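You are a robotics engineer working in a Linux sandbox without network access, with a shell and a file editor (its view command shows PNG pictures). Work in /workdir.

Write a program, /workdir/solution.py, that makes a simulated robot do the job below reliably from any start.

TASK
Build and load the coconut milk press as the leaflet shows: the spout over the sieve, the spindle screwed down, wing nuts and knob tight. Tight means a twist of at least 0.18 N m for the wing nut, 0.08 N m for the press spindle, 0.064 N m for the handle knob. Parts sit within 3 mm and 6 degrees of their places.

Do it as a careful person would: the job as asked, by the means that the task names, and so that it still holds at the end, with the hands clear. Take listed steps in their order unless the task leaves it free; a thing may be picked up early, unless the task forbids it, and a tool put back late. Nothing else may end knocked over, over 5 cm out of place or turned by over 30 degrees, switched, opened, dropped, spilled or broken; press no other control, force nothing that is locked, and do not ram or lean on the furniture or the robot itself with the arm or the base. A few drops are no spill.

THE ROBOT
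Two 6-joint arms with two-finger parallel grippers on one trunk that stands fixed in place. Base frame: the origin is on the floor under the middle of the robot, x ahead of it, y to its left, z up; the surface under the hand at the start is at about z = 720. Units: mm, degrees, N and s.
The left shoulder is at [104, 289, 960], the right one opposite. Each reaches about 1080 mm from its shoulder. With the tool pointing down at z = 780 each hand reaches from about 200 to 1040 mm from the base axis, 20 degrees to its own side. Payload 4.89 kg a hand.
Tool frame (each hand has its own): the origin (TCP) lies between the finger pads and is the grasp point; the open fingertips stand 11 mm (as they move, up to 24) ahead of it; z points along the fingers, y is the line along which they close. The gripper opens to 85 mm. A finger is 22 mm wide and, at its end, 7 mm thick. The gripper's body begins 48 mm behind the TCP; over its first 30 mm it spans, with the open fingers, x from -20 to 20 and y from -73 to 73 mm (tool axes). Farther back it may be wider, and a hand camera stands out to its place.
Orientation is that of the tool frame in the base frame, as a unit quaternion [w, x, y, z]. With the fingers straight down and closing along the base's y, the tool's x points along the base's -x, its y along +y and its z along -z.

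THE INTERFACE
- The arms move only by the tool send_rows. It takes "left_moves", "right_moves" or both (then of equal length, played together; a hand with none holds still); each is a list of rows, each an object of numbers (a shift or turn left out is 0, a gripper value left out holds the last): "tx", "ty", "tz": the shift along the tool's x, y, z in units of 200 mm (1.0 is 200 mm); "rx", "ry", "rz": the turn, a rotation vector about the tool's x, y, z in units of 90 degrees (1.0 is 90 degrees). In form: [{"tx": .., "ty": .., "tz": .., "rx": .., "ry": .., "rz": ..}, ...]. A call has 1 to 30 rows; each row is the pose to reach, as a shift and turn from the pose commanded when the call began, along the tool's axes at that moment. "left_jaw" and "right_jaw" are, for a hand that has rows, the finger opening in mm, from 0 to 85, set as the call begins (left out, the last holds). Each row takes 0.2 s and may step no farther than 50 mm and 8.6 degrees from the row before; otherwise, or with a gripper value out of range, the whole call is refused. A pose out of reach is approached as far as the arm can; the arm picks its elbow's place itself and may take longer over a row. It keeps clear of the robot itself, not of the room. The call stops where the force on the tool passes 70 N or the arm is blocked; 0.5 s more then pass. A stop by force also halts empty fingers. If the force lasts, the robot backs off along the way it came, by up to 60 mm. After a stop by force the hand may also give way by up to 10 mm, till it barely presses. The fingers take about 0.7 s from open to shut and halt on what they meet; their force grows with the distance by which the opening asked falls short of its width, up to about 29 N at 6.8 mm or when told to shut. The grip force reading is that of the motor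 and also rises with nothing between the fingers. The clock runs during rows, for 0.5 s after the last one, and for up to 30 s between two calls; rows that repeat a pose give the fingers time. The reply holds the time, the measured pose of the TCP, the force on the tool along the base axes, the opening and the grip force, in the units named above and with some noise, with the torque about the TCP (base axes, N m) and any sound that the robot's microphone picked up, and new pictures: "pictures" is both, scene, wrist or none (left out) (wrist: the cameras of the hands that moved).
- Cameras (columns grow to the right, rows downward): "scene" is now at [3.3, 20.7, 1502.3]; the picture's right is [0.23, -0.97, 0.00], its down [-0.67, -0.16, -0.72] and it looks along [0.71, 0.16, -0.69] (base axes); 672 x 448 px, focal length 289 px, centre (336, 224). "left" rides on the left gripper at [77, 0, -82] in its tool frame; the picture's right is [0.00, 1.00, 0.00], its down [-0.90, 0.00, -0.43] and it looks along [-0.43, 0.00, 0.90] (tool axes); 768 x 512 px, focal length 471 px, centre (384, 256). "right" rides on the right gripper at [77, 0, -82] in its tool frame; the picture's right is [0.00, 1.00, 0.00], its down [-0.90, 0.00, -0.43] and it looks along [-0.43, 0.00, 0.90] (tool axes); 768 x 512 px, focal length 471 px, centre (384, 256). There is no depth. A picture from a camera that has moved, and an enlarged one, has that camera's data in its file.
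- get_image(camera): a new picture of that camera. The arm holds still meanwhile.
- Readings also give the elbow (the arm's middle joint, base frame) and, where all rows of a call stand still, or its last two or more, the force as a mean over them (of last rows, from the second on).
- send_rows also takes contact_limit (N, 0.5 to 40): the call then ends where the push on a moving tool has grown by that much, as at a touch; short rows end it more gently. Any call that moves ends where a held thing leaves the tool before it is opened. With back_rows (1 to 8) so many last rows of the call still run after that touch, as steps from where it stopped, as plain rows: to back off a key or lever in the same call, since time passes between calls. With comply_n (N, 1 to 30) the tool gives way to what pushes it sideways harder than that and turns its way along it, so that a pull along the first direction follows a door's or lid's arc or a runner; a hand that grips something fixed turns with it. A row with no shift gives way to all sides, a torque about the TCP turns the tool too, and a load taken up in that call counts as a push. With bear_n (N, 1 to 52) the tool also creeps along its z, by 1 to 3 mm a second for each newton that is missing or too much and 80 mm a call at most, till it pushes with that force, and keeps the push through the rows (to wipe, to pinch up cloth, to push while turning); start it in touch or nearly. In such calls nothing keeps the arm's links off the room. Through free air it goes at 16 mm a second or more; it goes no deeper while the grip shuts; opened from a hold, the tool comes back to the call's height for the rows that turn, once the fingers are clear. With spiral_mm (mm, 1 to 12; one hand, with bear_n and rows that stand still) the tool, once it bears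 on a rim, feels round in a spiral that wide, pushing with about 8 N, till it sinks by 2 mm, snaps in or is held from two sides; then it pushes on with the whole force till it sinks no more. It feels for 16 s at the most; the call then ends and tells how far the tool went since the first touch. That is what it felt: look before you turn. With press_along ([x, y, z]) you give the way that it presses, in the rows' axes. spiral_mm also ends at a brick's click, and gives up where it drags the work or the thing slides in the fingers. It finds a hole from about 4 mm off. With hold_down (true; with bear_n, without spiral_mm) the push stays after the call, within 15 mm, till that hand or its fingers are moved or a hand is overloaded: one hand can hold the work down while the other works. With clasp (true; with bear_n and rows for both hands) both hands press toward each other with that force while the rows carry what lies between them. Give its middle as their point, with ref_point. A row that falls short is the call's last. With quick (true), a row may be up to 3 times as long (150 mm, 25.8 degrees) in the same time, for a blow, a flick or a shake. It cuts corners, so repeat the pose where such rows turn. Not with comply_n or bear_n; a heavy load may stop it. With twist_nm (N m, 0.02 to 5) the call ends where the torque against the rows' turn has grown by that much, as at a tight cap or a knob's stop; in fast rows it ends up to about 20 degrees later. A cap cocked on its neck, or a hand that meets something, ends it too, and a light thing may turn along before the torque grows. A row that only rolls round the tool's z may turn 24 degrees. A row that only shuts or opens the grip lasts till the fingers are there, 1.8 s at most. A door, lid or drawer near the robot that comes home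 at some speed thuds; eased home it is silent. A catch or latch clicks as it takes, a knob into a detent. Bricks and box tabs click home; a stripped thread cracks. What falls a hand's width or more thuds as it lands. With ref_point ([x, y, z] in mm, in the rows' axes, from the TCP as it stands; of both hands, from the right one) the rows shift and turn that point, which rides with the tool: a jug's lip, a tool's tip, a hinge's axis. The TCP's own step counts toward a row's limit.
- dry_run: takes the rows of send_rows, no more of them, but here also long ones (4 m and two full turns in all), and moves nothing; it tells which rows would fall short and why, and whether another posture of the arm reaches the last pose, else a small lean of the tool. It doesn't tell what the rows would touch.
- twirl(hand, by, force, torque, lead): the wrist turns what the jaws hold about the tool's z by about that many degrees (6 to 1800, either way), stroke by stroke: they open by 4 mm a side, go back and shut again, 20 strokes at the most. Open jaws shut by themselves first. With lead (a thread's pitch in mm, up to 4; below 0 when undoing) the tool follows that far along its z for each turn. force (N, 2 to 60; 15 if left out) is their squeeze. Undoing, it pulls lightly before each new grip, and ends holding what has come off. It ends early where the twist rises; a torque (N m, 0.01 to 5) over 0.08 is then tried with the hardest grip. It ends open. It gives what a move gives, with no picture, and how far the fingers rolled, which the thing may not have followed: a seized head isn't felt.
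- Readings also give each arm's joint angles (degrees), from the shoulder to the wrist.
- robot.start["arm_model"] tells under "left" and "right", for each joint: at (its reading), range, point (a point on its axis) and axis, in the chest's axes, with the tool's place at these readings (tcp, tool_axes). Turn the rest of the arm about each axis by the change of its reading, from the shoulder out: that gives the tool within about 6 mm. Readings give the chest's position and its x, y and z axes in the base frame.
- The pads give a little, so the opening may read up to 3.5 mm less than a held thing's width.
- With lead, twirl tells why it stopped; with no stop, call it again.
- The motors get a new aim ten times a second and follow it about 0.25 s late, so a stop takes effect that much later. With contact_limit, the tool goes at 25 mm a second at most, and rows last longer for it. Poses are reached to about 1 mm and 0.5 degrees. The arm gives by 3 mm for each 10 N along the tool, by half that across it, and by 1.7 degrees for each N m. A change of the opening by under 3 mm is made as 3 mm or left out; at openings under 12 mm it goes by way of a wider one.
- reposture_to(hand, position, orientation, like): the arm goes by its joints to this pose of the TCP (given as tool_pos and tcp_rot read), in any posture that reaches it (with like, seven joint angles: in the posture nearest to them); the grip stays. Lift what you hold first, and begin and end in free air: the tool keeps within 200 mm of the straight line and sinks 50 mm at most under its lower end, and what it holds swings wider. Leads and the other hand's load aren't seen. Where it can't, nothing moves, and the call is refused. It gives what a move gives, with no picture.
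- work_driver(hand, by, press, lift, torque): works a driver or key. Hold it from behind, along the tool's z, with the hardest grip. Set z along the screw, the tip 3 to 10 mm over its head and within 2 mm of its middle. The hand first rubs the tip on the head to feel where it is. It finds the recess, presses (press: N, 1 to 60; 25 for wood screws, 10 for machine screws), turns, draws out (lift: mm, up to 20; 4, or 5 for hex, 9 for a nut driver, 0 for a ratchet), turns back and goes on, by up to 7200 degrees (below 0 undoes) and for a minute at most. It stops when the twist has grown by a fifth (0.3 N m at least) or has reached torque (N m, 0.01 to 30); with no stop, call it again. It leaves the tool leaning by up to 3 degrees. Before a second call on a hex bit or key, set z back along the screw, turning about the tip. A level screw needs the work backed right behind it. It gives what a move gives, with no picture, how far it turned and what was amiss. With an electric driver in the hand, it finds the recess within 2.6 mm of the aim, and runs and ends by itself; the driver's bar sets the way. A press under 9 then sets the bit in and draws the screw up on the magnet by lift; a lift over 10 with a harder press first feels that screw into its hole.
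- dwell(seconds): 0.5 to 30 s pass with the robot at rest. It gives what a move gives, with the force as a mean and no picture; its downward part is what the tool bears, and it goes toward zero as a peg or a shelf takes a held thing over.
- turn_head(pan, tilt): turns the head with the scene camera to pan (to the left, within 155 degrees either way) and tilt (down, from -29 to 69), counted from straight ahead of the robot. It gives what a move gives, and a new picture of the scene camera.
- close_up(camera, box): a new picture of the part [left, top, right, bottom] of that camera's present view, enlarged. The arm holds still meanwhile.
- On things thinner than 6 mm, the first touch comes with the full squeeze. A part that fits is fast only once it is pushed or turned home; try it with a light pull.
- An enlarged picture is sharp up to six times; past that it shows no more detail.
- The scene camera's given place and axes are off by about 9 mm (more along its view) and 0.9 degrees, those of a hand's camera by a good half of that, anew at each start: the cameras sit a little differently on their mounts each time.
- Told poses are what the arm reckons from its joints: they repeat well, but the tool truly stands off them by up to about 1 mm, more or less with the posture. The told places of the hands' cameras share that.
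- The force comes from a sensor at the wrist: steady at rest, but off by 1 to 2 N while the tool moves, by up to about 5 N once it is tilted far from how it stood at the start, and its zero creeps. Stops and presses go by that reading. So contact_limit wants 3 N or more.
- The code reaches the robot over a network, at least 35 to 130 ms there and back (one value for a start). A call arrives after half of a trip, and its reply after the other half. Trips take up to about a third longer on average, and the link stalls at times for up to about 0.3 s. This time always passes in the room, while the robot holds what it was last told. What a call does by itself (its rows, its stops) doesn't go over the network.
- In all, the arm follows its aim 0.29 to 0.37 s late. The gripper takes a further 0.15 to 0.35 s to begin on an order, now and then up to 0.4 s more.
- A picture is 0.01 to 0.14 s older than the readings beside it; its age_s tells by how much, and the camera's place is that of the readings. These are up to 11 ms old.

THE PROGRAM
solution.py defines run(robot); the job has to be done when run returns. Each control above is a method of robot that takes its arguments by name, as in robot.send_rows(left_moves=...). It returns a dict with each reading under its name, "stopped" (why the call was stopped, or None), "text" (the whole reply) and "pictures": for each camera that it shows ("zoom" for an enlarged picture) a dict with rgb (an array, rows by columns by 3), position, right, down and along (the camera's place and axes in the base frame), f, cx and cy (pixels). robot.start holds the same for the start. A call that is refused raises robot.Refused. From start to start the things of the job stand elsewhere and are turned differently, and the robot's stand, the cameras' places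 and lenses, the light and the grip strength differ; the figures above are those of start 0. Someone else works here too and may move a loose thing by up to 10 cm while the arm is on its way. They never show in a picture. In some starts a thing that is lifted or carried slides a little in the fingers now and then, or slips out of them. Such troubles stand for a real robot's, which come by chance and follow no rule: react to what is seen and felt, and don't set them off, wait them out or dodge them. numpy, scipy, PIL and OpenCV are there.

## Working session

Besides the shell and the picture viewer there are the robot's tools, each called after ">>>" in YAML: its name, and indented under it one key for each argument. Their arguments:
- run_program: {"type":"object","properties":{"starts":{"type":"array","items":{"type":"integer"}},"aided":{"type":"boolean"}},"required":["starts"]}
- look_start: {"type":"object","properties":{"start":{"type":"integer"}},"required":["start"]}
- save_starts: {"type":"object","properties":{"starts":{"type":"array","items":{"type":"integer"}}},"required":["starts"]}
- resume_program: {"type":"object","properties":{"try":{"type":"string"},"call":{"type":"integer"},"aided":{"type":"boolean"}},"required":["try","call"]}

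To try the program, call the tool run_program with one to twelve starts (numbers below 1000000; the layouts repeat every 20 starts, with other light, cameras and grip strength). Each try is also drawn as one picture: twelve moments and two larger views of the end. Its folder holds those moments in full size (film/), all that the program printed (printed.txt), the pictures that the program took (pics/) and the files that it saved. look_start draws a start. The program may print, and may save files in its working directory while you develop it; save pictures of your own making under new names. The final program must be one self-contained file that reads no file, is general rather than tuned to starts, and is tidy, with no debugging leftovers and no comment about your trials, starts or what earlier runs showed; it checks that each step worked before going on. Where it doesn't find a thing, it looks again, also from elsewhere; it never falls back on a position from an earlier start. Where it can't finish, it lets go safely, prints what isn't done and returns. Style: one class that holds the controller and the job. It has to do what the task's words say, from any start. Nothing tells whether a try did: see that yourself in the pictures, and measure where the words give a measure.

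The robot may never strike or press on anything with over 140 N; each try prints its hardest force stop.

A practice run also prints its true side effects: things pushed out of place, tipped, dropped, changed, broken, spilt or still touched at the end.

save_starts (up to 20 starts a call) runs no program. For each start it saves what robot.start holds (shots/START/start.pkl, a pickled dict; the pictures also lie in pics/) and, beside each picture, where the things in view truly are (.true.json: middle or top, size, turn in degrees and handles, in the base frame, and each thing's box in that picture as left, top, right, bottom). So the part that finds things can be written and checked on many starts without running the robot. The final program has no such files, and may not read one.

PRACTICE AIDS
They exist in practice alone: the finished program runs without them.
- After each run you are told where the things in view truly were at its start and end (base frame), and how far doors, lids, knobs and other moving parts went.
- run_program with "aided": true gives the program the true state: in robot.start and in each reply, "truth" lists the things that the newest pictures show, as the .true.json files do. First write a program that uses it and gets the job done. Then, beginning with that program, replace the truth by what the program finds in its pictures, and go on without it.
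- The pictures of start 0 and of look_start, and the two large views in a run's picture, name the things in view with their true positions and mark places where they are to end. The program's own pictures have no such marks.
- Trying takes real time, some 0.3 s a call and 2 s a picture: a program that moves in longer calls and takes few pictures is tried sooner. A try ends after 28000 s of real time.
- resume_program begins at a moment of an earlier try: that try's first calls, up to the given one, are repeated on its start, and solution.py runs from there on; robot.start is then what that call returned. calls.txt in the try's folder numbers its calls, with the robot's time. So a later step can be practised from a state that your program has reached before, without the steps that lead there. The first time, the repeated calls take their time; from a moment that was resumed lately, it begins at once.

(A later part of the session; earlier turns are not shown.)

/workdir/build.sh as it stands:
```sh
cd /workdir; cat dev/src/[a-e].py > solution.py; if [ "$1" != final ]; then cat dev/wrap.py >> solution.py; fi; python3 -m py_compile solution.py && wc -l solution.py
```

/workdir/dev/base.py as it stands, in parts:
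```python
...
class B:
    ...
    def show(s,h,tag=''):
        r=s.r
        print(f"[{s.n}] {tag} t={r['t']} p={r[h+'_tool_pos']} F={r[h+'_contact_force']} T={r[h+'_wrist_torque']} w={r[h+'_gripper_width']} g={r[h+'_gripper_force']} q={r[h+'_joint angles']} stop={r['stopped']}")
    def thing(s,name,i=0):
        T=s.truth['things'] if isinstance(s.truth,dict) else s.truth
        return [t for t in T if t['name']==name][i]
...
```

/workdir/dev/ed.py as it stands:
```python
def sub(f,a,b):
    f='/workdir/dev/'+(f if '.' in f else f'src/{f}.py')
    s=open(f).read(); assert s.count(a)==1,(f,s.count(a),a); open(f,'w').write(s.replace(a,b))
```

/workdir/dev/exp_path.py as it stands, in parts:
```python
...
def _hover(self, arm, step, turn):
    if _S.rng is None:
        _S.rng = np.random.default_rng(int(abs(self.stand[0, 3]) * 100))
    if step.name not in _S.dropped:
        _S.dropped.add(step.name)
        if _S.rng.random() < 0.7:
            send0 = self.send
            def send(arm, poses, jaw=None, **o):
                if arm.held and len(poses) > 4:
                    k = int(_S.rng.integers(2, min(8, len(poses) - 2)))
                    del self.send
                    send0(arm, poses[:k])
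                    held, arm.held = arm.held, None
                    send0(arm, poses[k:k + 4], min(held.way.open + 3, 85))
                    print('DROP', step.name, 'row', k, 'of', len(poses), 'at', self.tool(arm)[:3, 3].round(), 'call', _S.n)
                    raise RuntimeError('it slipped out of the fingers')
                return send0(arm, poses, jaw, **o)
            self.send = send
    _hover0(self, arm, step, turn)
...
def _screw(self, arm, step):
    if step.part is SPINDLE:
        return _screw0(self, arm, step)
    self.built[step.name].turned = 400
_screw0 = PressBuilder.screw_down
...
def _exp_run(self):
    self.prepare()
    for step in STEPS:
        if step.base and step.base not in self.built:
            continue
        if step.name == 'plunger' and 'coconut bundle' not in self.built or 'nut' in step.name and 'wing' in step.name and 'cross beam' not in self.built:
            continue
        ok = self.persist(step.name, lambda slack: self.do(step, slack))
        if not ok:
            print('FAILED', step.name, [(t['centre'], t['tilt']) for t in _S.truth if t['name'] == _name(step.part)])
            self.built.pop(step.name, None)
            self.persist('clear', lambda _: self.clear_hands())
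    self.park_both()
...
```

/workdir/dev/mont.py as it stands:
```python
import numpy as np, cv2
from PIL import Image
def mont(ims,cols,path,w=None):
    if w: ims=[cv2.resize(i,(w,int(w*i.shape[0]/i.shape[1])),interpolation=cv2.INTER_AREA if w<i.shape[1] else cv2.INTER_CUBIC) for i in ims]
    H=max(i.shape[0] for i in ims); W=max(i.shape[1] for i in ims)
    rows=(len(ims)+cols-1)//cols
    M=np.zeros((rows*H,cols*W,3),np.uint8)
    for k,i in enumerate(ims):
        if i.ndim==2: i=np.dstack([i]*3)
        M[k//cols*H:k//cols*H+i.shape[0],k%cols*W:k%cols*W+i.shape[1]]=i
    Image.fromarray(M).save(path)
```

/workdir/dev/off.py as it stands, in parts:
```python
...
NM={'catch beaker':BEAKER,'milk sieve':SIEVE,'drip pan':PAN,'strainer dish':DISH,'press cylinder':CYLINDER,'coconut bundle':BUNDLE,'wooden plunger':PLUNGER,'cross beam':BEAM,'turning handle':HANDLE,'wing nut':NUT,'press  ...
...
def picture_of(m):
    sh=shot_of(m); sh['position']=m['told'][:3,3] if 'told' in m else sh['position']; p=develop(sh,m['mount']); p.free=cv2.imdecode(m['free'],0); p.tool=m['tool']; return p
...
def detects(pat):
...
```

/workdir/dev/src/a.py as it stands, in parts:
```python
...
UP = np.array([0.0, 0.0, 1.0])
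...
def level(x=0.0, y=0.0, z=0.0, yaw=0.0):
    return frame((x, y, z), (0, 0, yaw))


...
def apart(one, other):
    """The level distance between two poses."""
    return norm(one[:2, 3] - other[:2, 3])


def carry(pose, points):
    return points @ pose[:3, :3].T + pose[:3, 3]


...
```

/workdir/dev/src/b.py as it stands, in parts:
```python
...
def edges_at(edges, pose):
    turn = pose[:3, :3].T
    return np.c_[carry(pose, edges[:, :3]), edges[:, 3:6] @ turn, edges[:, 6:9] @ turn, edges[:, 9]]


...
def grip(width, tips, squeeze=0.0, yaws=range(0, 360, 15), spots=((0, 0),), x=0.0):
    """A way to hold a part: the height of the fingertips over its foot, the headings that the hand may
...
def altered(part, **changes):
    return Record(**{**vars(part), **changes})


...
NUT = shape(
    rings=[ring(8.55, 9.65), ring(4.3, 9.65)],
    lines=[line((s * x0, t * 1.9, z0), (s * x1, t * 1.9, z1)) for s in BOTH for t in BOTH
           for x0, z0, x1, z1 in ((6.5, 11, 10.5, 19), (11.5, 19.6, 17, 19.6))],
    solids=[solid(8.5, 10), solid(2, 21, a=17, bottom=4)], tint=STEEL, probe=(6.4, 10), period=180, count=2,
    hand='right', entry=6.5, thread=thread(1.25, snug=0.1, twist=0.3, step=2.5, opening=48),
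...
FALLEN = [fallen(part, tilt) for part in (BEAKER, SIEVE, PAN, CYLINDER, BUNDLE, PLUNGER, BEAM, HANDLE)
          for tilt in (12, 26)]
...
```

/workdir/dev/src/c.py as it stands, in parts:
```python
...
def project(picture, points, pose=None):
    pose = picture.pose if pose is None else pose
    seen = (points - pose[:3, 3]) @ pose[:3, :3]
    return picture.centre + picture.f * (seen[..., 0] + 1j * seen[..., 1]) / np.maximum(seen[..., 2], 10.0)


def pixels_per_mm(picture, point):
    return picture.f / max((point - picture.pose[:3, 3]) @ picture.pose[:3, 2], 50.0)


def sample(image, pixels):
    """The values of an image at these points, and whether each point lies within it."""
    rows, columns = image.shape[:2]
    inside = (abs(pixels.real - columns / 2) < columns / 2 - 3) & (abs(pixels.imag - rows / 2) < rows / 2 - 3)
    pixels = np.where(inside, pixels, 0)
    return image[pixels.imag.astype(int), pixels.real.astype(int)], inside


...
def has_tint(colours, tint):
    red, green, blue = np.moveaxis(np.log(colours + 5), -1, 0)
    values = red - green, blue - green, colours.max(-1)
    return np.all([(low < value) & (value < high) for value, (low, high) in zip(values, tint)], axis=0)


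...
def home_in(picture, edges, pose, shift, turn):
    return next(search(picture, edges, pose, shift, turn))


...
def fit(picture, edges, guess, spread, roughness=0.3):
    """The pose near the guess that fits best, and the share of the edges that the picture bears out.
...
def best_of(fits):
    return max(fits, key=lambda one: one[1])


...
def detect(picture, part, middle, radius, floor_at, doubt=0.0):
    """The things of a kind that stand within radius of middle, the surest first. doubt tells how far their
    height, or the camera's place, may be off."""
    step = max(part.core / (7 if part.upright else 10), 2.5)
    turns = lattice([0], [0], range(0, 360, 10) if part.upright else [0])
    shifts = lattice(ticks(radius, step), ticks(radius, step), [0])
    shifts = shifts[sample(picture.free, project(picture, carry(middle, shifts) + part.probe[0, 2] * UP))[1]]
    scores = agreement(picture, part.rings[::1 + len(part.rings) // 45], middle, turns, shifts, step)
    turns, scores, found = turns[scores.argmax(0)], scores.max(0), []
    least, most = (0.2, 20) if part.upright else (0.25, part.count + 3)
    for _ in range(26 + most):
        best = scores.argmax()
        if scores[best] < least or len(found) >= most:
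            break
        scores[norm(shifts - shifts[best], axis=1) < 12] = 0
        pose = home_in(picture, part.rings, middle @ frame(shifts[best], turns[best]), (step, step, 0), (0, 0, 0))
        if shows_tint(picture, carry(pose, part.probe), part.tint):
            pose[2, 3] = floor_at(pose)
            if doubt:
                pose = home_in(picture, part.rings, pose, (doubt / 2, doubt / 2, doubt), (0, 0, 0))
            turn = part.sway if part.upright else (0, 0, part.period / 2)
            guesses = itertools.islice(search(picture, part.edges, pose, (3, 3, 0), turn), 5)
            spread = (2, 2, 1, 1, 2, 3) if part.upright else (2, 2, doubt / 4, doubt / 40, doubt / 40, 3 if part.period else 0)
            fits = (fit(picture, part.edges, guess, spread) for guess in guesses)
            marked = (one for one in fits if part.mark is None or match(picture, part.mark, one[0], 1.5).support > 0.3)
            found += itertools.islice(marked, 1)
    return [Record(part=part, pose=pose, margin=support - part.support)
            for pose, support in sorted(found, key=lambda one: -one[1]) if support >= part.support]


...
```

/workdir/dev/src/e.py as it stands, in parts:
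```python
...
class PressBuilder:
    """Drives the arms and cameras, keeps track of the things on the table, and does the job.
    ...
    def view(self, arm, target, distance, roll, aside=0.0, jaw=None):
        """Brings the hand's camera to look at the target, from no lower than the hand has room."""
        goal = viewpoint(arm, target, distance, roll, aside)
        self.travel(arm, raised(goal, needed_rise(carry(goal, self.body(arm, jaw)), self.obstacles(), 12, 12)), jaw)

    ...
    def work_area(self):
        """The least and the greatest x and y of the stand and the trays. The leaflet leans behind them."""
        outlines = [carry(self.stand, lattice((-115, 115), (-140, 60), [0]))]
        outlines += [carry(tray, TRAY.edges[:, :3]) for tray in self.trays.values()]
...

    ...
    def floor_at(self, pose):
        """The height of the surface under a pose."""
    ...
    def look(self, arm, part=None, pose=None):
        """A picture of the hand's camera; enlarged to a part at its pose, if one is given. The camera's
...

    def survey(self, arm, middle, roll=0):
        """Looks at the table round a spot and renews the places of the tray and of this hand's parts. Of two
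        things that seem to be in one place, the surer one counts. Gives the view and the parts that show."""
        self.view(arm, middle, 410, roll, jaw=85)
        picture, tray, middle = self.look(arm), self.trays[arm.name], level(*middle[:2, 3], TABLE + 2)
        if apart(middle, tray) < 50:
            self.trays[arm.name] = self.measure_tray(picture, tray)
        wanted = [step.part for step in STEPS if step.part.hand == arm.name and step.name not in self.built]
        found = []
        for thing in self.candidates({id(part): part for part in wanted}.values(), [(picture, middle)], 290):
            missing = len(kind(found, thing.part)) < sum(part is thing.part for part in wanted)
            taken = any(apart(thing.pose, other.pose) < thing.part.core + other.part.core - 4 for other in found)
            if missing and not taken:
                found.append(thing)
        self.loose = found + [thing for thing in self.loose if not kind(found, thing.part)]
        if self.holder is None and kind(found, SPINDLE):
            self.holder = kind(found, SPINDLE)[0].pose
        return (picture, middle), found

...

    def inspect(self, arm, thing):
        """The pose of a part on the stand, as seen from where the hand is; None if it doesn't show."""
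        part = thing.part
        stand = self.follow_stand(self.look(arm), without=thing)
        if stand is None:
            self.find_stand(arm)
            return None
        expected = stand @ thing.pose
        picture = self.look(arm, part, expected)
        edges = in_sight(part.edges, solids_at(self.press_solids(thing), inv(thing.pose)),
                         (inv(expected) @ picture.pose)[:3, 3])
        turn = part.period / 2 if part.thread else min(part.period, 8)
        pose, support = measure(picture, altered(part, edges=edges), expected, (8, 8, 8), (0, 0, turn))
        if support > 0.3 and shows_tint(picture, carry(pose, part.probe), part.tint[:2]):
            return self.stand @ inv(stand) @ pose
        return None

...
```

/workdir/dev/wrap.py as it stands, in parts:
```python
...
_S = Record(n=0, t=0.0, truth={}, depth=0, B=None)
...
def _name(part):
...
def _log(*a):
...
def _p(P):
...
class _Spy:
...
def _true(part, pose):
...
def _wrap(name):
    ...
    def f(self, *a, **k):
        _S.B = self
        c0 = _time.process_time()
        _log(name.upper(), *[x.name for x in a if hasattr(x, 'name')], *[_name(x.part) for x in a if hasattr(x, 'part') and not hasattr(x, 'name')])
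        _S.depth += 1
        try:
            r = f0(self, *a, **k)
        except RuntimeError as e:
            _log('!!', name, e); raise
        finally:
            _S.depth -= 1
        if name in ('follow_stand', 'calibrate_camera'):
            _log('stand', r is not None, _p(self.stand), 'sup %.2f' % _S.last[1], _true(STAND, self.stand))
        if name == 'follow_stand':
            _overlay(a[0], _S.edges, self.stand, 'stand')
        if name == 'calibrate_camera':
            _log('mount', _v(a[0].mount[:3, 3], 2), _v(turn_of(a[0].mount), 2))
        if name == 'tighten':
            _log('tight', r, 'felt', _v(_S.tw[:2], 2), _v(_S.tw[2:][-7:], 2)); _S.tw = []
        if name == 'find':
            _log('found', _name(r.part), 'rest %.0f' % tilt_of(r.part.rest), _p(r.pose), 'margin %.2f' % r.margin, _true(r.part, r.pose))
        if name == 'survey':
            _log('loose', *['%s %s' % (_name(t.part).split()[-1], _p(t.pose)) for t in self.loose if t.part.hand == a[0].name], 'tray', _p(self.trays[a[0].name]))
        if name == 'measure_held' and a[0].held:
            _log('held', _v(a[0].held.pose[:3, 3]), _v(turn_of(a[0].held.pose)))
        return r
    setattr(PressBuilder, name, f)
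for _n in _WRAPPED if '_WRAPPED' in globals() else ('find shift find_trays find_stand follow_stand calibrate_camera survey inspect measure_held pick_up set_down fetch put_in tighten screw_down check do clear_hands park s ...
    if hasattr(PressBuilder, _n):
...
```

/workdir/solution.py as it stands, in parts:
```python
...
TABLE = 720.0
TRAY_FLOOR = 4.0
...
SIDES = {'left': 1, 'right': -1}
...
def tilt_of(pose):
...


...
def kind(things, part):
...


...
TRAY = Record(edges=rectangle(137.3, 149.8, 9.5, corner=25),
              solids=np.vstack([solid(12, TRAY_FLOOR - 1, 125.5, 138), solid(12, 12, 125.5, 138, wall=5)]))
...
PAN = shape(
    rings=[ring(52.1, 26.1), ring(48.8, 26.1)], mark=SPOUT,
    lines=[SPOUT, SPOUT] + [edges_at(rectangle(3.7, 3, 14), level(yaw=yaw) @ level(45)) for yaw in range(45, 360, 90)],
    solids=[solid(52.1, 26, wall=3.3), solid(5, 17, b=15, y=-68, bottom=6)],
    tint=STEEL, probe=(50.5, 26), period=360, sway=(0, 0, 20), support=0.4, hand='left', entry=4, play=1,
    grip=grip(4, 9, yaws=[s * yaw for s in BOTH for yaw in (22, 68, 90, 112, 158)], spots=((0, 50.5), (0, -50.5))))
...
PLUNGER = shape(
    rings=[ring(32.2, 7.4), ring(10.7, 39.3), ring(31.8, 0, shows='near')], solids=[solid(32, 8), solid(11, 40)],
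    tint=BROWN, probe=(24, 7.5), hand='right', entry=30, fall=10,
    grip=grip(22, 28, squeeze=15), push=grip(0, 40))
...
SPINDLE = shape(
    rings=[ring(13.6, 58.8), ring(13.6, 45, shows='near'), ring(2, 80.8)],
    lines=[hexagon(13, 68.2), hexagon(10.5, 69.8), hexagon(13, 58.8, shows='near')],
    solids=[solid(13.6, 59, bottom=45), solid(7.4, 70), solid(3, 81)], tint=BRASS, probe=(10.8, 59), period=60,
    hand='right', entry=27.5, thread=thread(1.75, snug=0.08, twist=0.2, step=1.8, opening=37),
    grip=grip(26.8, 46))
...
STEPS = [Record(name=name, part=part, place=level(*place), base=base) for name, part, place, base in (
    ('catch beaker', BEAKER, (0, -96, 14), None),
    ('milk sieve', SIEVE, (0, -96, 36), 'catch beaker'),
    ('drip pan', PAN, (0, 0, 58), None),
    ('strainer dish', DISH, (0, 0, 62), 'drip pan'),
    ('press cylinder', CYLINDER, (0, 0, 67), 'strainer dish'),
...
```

```bash
cd /workdir/dev; cat > t_prof.py <<'E'
from off import *
import cProfile,pstats
m=next(m for m in detects('044_start149') if m['n']==426)
p=picture_of(m)
for sh in [FALLEN[-1]]+[f for f in FALLEN if f.upright is NUT][:1]+[NUT]:
  for rad,doubt,mid in ((290,0,m['middle']),(50,0,level(879,-302,724)),(50,20,level(879,-302,724))):
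    t0=time.process_time(); r=detect(p,sh,mid,rad,lambda pose:724,doubt); print(rad,doubt,len(r),'%.1f'%(time.process_time()-t0))
pr=cProfile.Profile(); pr.enable(); detect(p,[f for f in FALLEN if f.upright is NUT][0],m['middle'],290,lambda pose:724); pr.disable()
pstats.Stats(pr).sort_stats('cumtime').print_stats(12)
E
OMP_NUM_THREADS=1 python3 t_prof.py | cut -c1-150; for s in 160 163 169; do tail -1 ../runs/046_start$s/log.txt; done; for s in 145 149; do tail -1 ../runs/044_start$s/log.txt; done
```

```text
290 0 1 6.4
50 0 0 0.2
50 20 0 0.2
290 0 3 5.9
50 0 1 0.4
50 20 1 0.4
290 0 0 0.2
50 0 0 0.1
50 20 0 0.1
         486196 function calls (485741 primitive calls) in 6.054 seconds

   Ordered by: cumulative time
   List reduced from 284 to 12 due to restriction <12>

   ncalls  tottime  percall  cumtime  percall filename:lineno(function)
        1    0.010    0.010    6.054    6.054 <string>:581(detect)
       48    0.191    0.004    5.585    0.116 <string>:481(agreement)
      987    1.458    0.001    4.489    0.005 <string>:471(trace)
     5202    1.858    0.000    1.858    0.000 <string>:436(project)
     1902    0.871    0.000    1.016    0.001 <string>:446(sample)
     9027    0.858    0.000    0.858    0.000 {method 'reduce' of 'numpy.ufunc' objects}
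     3724    0.004    0.000    0.840    0.000 {method 'sum' of 'numpy.ndarray' objects}
       40    0.000    0.000    0.625    0.016 <string>:605(<genexpr>)
       40    0.000    0.000    0.625    0.016 <string>:604(<genexpr>)
       20    0.001    0.000    0.403    0.020 <string>:540(fit)
       80    0.000    0.000    0.295    0.004 <string>:536(solve)


 579 1036.2 END cpu 63
 634 1071.4 END cpu 60
 709 1334.1 END cpu 67
 587 1683.0 END cpu 1086
 700 1703.2 END cpu 829
```

```bash
cd /workdir/dev; python3 - <<'E'
from ed import sub
sub('c','''    shifts = shifts[sample(picture.free, project(picture, carry(middle, shifts) + part.probe[0, 2] * UP))[1]]
    scores =''','''    to_tint = cv2.distanceTransform(np.uint8(~has_tint(picture.rgb, part.tint)), cv2.DIST_L2, 3)
    distance, inside = sample(to_tint, project(picture, carry(middle, shifts) + part.probe[:, 2].mean() * UP))
    reach = (norm(part.probe[:, :2], axis=1).min() + 5) * pixels_per_mm(picture, middle[:3, 3])
    shifts = shifts[inside & (distance < 1.3 * reach)]
    if len(shifts) == 0:
        return []
    scores =''')
sub('b','''    way = grip(way.width, max(waist - 6, 2), way.squeeze, (0, 180), way.spots[:1])
    return altered(
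        part, rings=edges_at(edges, rest), edges=edges_at(edges, rest), hull=carry(rest, body),
        probe=carry(rest, sides[0][:, :3] * UP if sides else part.probe), height=carry(rest, body)[:, 2].max(),
        period=360, mark=None, fall=10, upright=part, rest=rest, sway=(0, 12, 10), grip=way, spare=[way, *spare],
''','''    way = grip(way.width, max(waist - 6, 2), way.squeeze, (0, 180), way.spots[:1])
    x, _, height = max(carry(rest, body), key=lambda point: point[2])
    return altered(
        part, rings=edges_at(edges, rest), edges=edges_at(edges, rest), hull=carry(rest, body), height=height,
        probe=carry(rest, sides[0][:, :3] * UP if sides else part.probe), period=360, mark=None, fall=10,
        upright=part, rest=rest, sway=(0, 12, 10), grip=way, spare=[way, *spare],
        push=grip(0, height, x=x) if sides else None,
''')
sub('e','''thing.part.push and not thing.part.upright and self.approach''','''thing.part.push and self.approach''')
E
cat > t_reg.py <<'E'
from off import *
import collections,sys
C=collections.Counter(); T=0; last=None
for i,m in enumerate(detects(sys.argv[1])):
    if m['name']=='press stand' or m['n']%3: continue
    if last!=m['id']: p=picture_of(m); last=m['id']
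    B=Record(trays=m['trays'],stand=m['stand'])
    t0=time.process_time(); r=detect(p,NM[m['name']],m['middle'],m['radius'],lambda pose:PressBuilder.floor_at(B,pose)); T+=time.process_time()-t0
    for tag,poses in (('old',m['got']),('new',[t.pose for t in r])):
        C[tag,'true']+=sum(any(apart(q,t)<5 for q in poses) for t in m['trues'])
        C[tag,'false']+=sum(all(apart(q,t)>=5 for t in m['trues']) for q in poses)
print(dict(C),T)
E
(OMP_NUM_THREADS=1 python3 t_reg.py 046 &  OMP_NUM_THREADS=1 python3 t_reg.py 042; wait); OMP_NUM_THREADS=1 python3 t_prof.py | head -9
```

```text
{('old', 'true'): 224, ('old', 'false'): 84, ('new', 'true'): 224, ('new', 'false'): 84} 51.912391473999996
{('old', 'true'): 247, ('old', 'false'): 96, ('new', 'true'): 247, ('new', 'false'): 96} 64.71148698699997
290 0 1 4.7
50 0 0 0.0
50 20 0 0.0
290 0 3 4.5
50 0 1 0.2
50 20 1 0.3
290 0 0 0.2
50 0 0 0.1
50 20 0 0.1
```

```bash
cd /workdir/dev; cp old/src_045/c.py src/c.py; python3 - <<'E'
from ed import sub
sub('c','''    """The things of a kind that stand within radius of middle, the surest first. doubt tells how far the
    camera's place may be off."""''','''    """The things of a kind that stand within radius of middle, the surest first. doubt tells how far their
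    height, or the camera's place, may be off."""''')
old=open('src/e.py').read()
a=old.index('    def survey(self'); b=old.index('    def inspect(self')
new='''    def survey(self, arm, middle, roll):
        """Looks at the table round a spot and renews the places of the tray and of this hand's parts. Of two
        things that seem to be in one place, the surer one counts. Gives the picture and the parts that show."""
        self.view(arm, middle, 410, roll, jaw=85)
        picture, tray = self.look(arm), self.trays[arm.name]
        if apart(middle, tray) < 50:
            self.trays[arm.name] = self.measure_tray(picture, tray)
        wanted = [step.part for step in STEPS if step.part.hand == arm.name and step.name not in self.built]
        found = []
        for thing in self.candidates(picture, {id(part): part for part in wanted}.values(), middle, 290):
            missing = len(kind(found, thing.part)) < sum(part is thing.part for part in wanted)
            taken = any(apart(thing.pose, other.pose) < thing.part.core + other.part.core - 4 for other in found)
            if missing and not taken:
                found.append(thing)
        self.loose = found + [thing for thing in self.loose if not kind(found, thing.part)]
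        if self.holder is None and kind(found, SPINDLE):
            self.holder = kind(found, SPINDLE)[0].pose
        return picture, found

    def candidates(self, picture, parts, middle, radius, doubt=0.0):
        """What seems to be one of the parts within radius of middle, the likeliest first."""
        low, high = self.work_area()
        seen = [thing for part in parts
                for thing in detect(picture, part, level(*middle[:3, 3] + 2 * UP), radius, self.floor_at, doubt)
                if (low - (100, 170) < thing.pose[:2, 3]).all() and (thing.pose[:2, 3] < high + (55, 170)).all()
                and all(apart(thing.pose, other.pose) > 15 for other in kind(self.refuted, part))]
        return sorted(seen, key=lambda thing: 0.2 * (self.floor_at(thing.pose) > TABLE + TRAY_FLOOR) - thing.margin)

    @staticmethod
    def measure_tray(picture, tray):
        fits = [fit(picture, TRAY.edges, guess, (3, 3, 0, 0, 0, 1))
                for guess in (tray, home_in(picture, TRAY.edges, tray, (80, 80, 0), (0, 0, 90)))]
        pose, support = best_of(fits)
        return pose if support > 0.4 else tray

    def find(self, part):
        """A loose part of this kind, on its tray or else anywhere on the table. What doesn't show clearly,
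        or seems to have fallen, gets a closer look."""
        arm, visited, seen = self.arms[part.hand], [], []
        tray, side = self.trays[arm.name], SIDES[arm.name]
        shapes = [part] + [one for one in FALLEN if one.upright is part]
        for middle, roll in ((tray, 0), (tray, 140), (self.stand, -60 * side), (level(-160, 140 * side) @ tray, 0),
                             (self.stand, 120 * side), (level(-200) @ self.stand, 0),
                             (level(-160, -120 * side) @ tray, 0), (level(40, 200 * side) @ tray, 0),
                             (self.trays[self.other(arm).name], 0), (tray, -100)):
            picture, found = self.survey(arm, middle, roll)
            for thing in kind(found, part):
                if thing.margin > 0.1:
                    return thing
            self.loose = [thing for thing in self.loose if thing.part is not part]
            suspects = (thing for thing in self.candidates(picture, shapes, middle, 290)
                        if all(apart(thing.pose, other.pose) > 25 for other in visited))
            for suspect in itertools.islice(suspects, 2):
                visited.append(suspect)
                seen += self.look_closer(arm, shapes, suspect)
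                if any(score > 0.2 for _, score in seen):
                    return best_of(seen)[0]
        if not seen:
            self.refuted = []
            raise RuntimeError('it is not to be seen')
        return best_of(seen)[0]

    def look_closer(self, arm, shapes, suspect):
        """The things of these shapes that show from close above a suspect, each with a score. A thing that is
        upright, or right on the surface, is likelier; none is inside another, except in the pan."""
        middle = level(*carry(suspect.pose, suspect.part.hull).mean(0)[:2], self.floor_at(suspect.pose))
        self.view(arm, middle, 250, 0, jaw=85)
        picture = self.look(arm)
        return [(thing, thing.margin - doubt / 200 - (0.1 if thing.part.upright else 0))
                for doubt in (0, 20) for thing in self.candidates(picture, shapes, middle, 50, doubt)
                if all(apart(thing.pose, other.pose) > other.part.core or thing.part.core > other.part.core + 5
                       for other in self.loose if other.part is not PAN)]

'''
open('src/e.py','w').write(old[:a]+new+old[b:])
w=open('wrap.py').read()
w=w.replace("        if name == 'survey':","""        if name == 'look_closer':
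            _log('closer at', _p(a[2].pose), _name(a[2].part), 'rest %.0f' % tilt_of(a[2].part.rest), 'margin %.2f' % a[2].margin, _true(a[2].part, a[2].pose))
            for t, sc in sorted(r, key=lambda o: -o[1])[:4]:
                _log('   seen rest %.0f' % tilt_of(t.part.rest), _p(t.pose), 'margin %.2f score %.2f' % (t.margin, sc))
        if name == 'survey':""").replace("'find shift","'find look_closer shift")
open('wrap.py','w').write(w)
e=open('exp_path.py').read()
e=e.replace("if _S.rng.random() < 0.7:","if step.part in_list:".replace("step.part in_list","any(step.part is p for p in (NUT, SPINDLE))"))
e=e.replace("""    for step in STEPS:
        if step.base and step.base not in self.built:
            continue
        if step.name == 'plunger' and 'coconut bundle' not in self.built or 'nut' in step.name and 'wing' in step.name and 'cross beam' not in self.built:
            continue
""","""    self.built['plunger'] = Record(part=PLUNGER, pose=STEPS[6].place)
    del self.built['plunger']
    for step in STEPS[7:11]:
""").replace("""    if step.part is SPINDLE:
        return _screw0(self, arm, step)
""","")
open('exp_small.py','w').write(e)
E
cd ..; bash build.sh; cat dev/exp_small.py >> solution.py; cat dev/exp_small.py | tail -28
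```

```text
1625 solution.py
                if arm.held and len(poses) > 4:
                    k = int(_S.rng.integers(2, min(8, len(poses) - 2)))
                    del self.send
                    send0(arm, poses[:k])
                    held, arm.held = arm.held, None
                    send0(arm, poses[k:k + 4], min(held.way.open + 3, 85))
                    print('DROP', step.name, 'row', k, 'of', len(poses), 'at', self.tool(arm)[:3, 3].round(), 'call', _S.n)
                    raise RuntimeError('it slipped out of the fingers')
                return send0(arm, poses, jaw, **o)
            self.send = send
    _hover0(self, arm, step, turn)
PressBuilder.hover = _hover
def _screw(self, arm, step):
    self.built[step.name].turned = 400
_screw0 = PressBuilder.screw_down
PressBuilder.screw_down = _screw
def _exp_run(self):
    self.prepare()
    self.built['plunger'] = Record(part=PLUNGER, pose=STEPS[6].place)
    del self.built['plunger']
    for step in STEPS[7:11]:
        ok = self.persist(step.name, lambda slack: self.do(step, slack))
        if not ok:
            print('FAILED', step.name, [(t['centre'], t['tilt']) for t in _S.truth if t['name'] == _name(step.part)])
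            self.built.pop(step.name, None)
            self.persist('clear', lambda _: self.clear_hands())
    self.park_both()
PressBuilder.run = _exp_run
```

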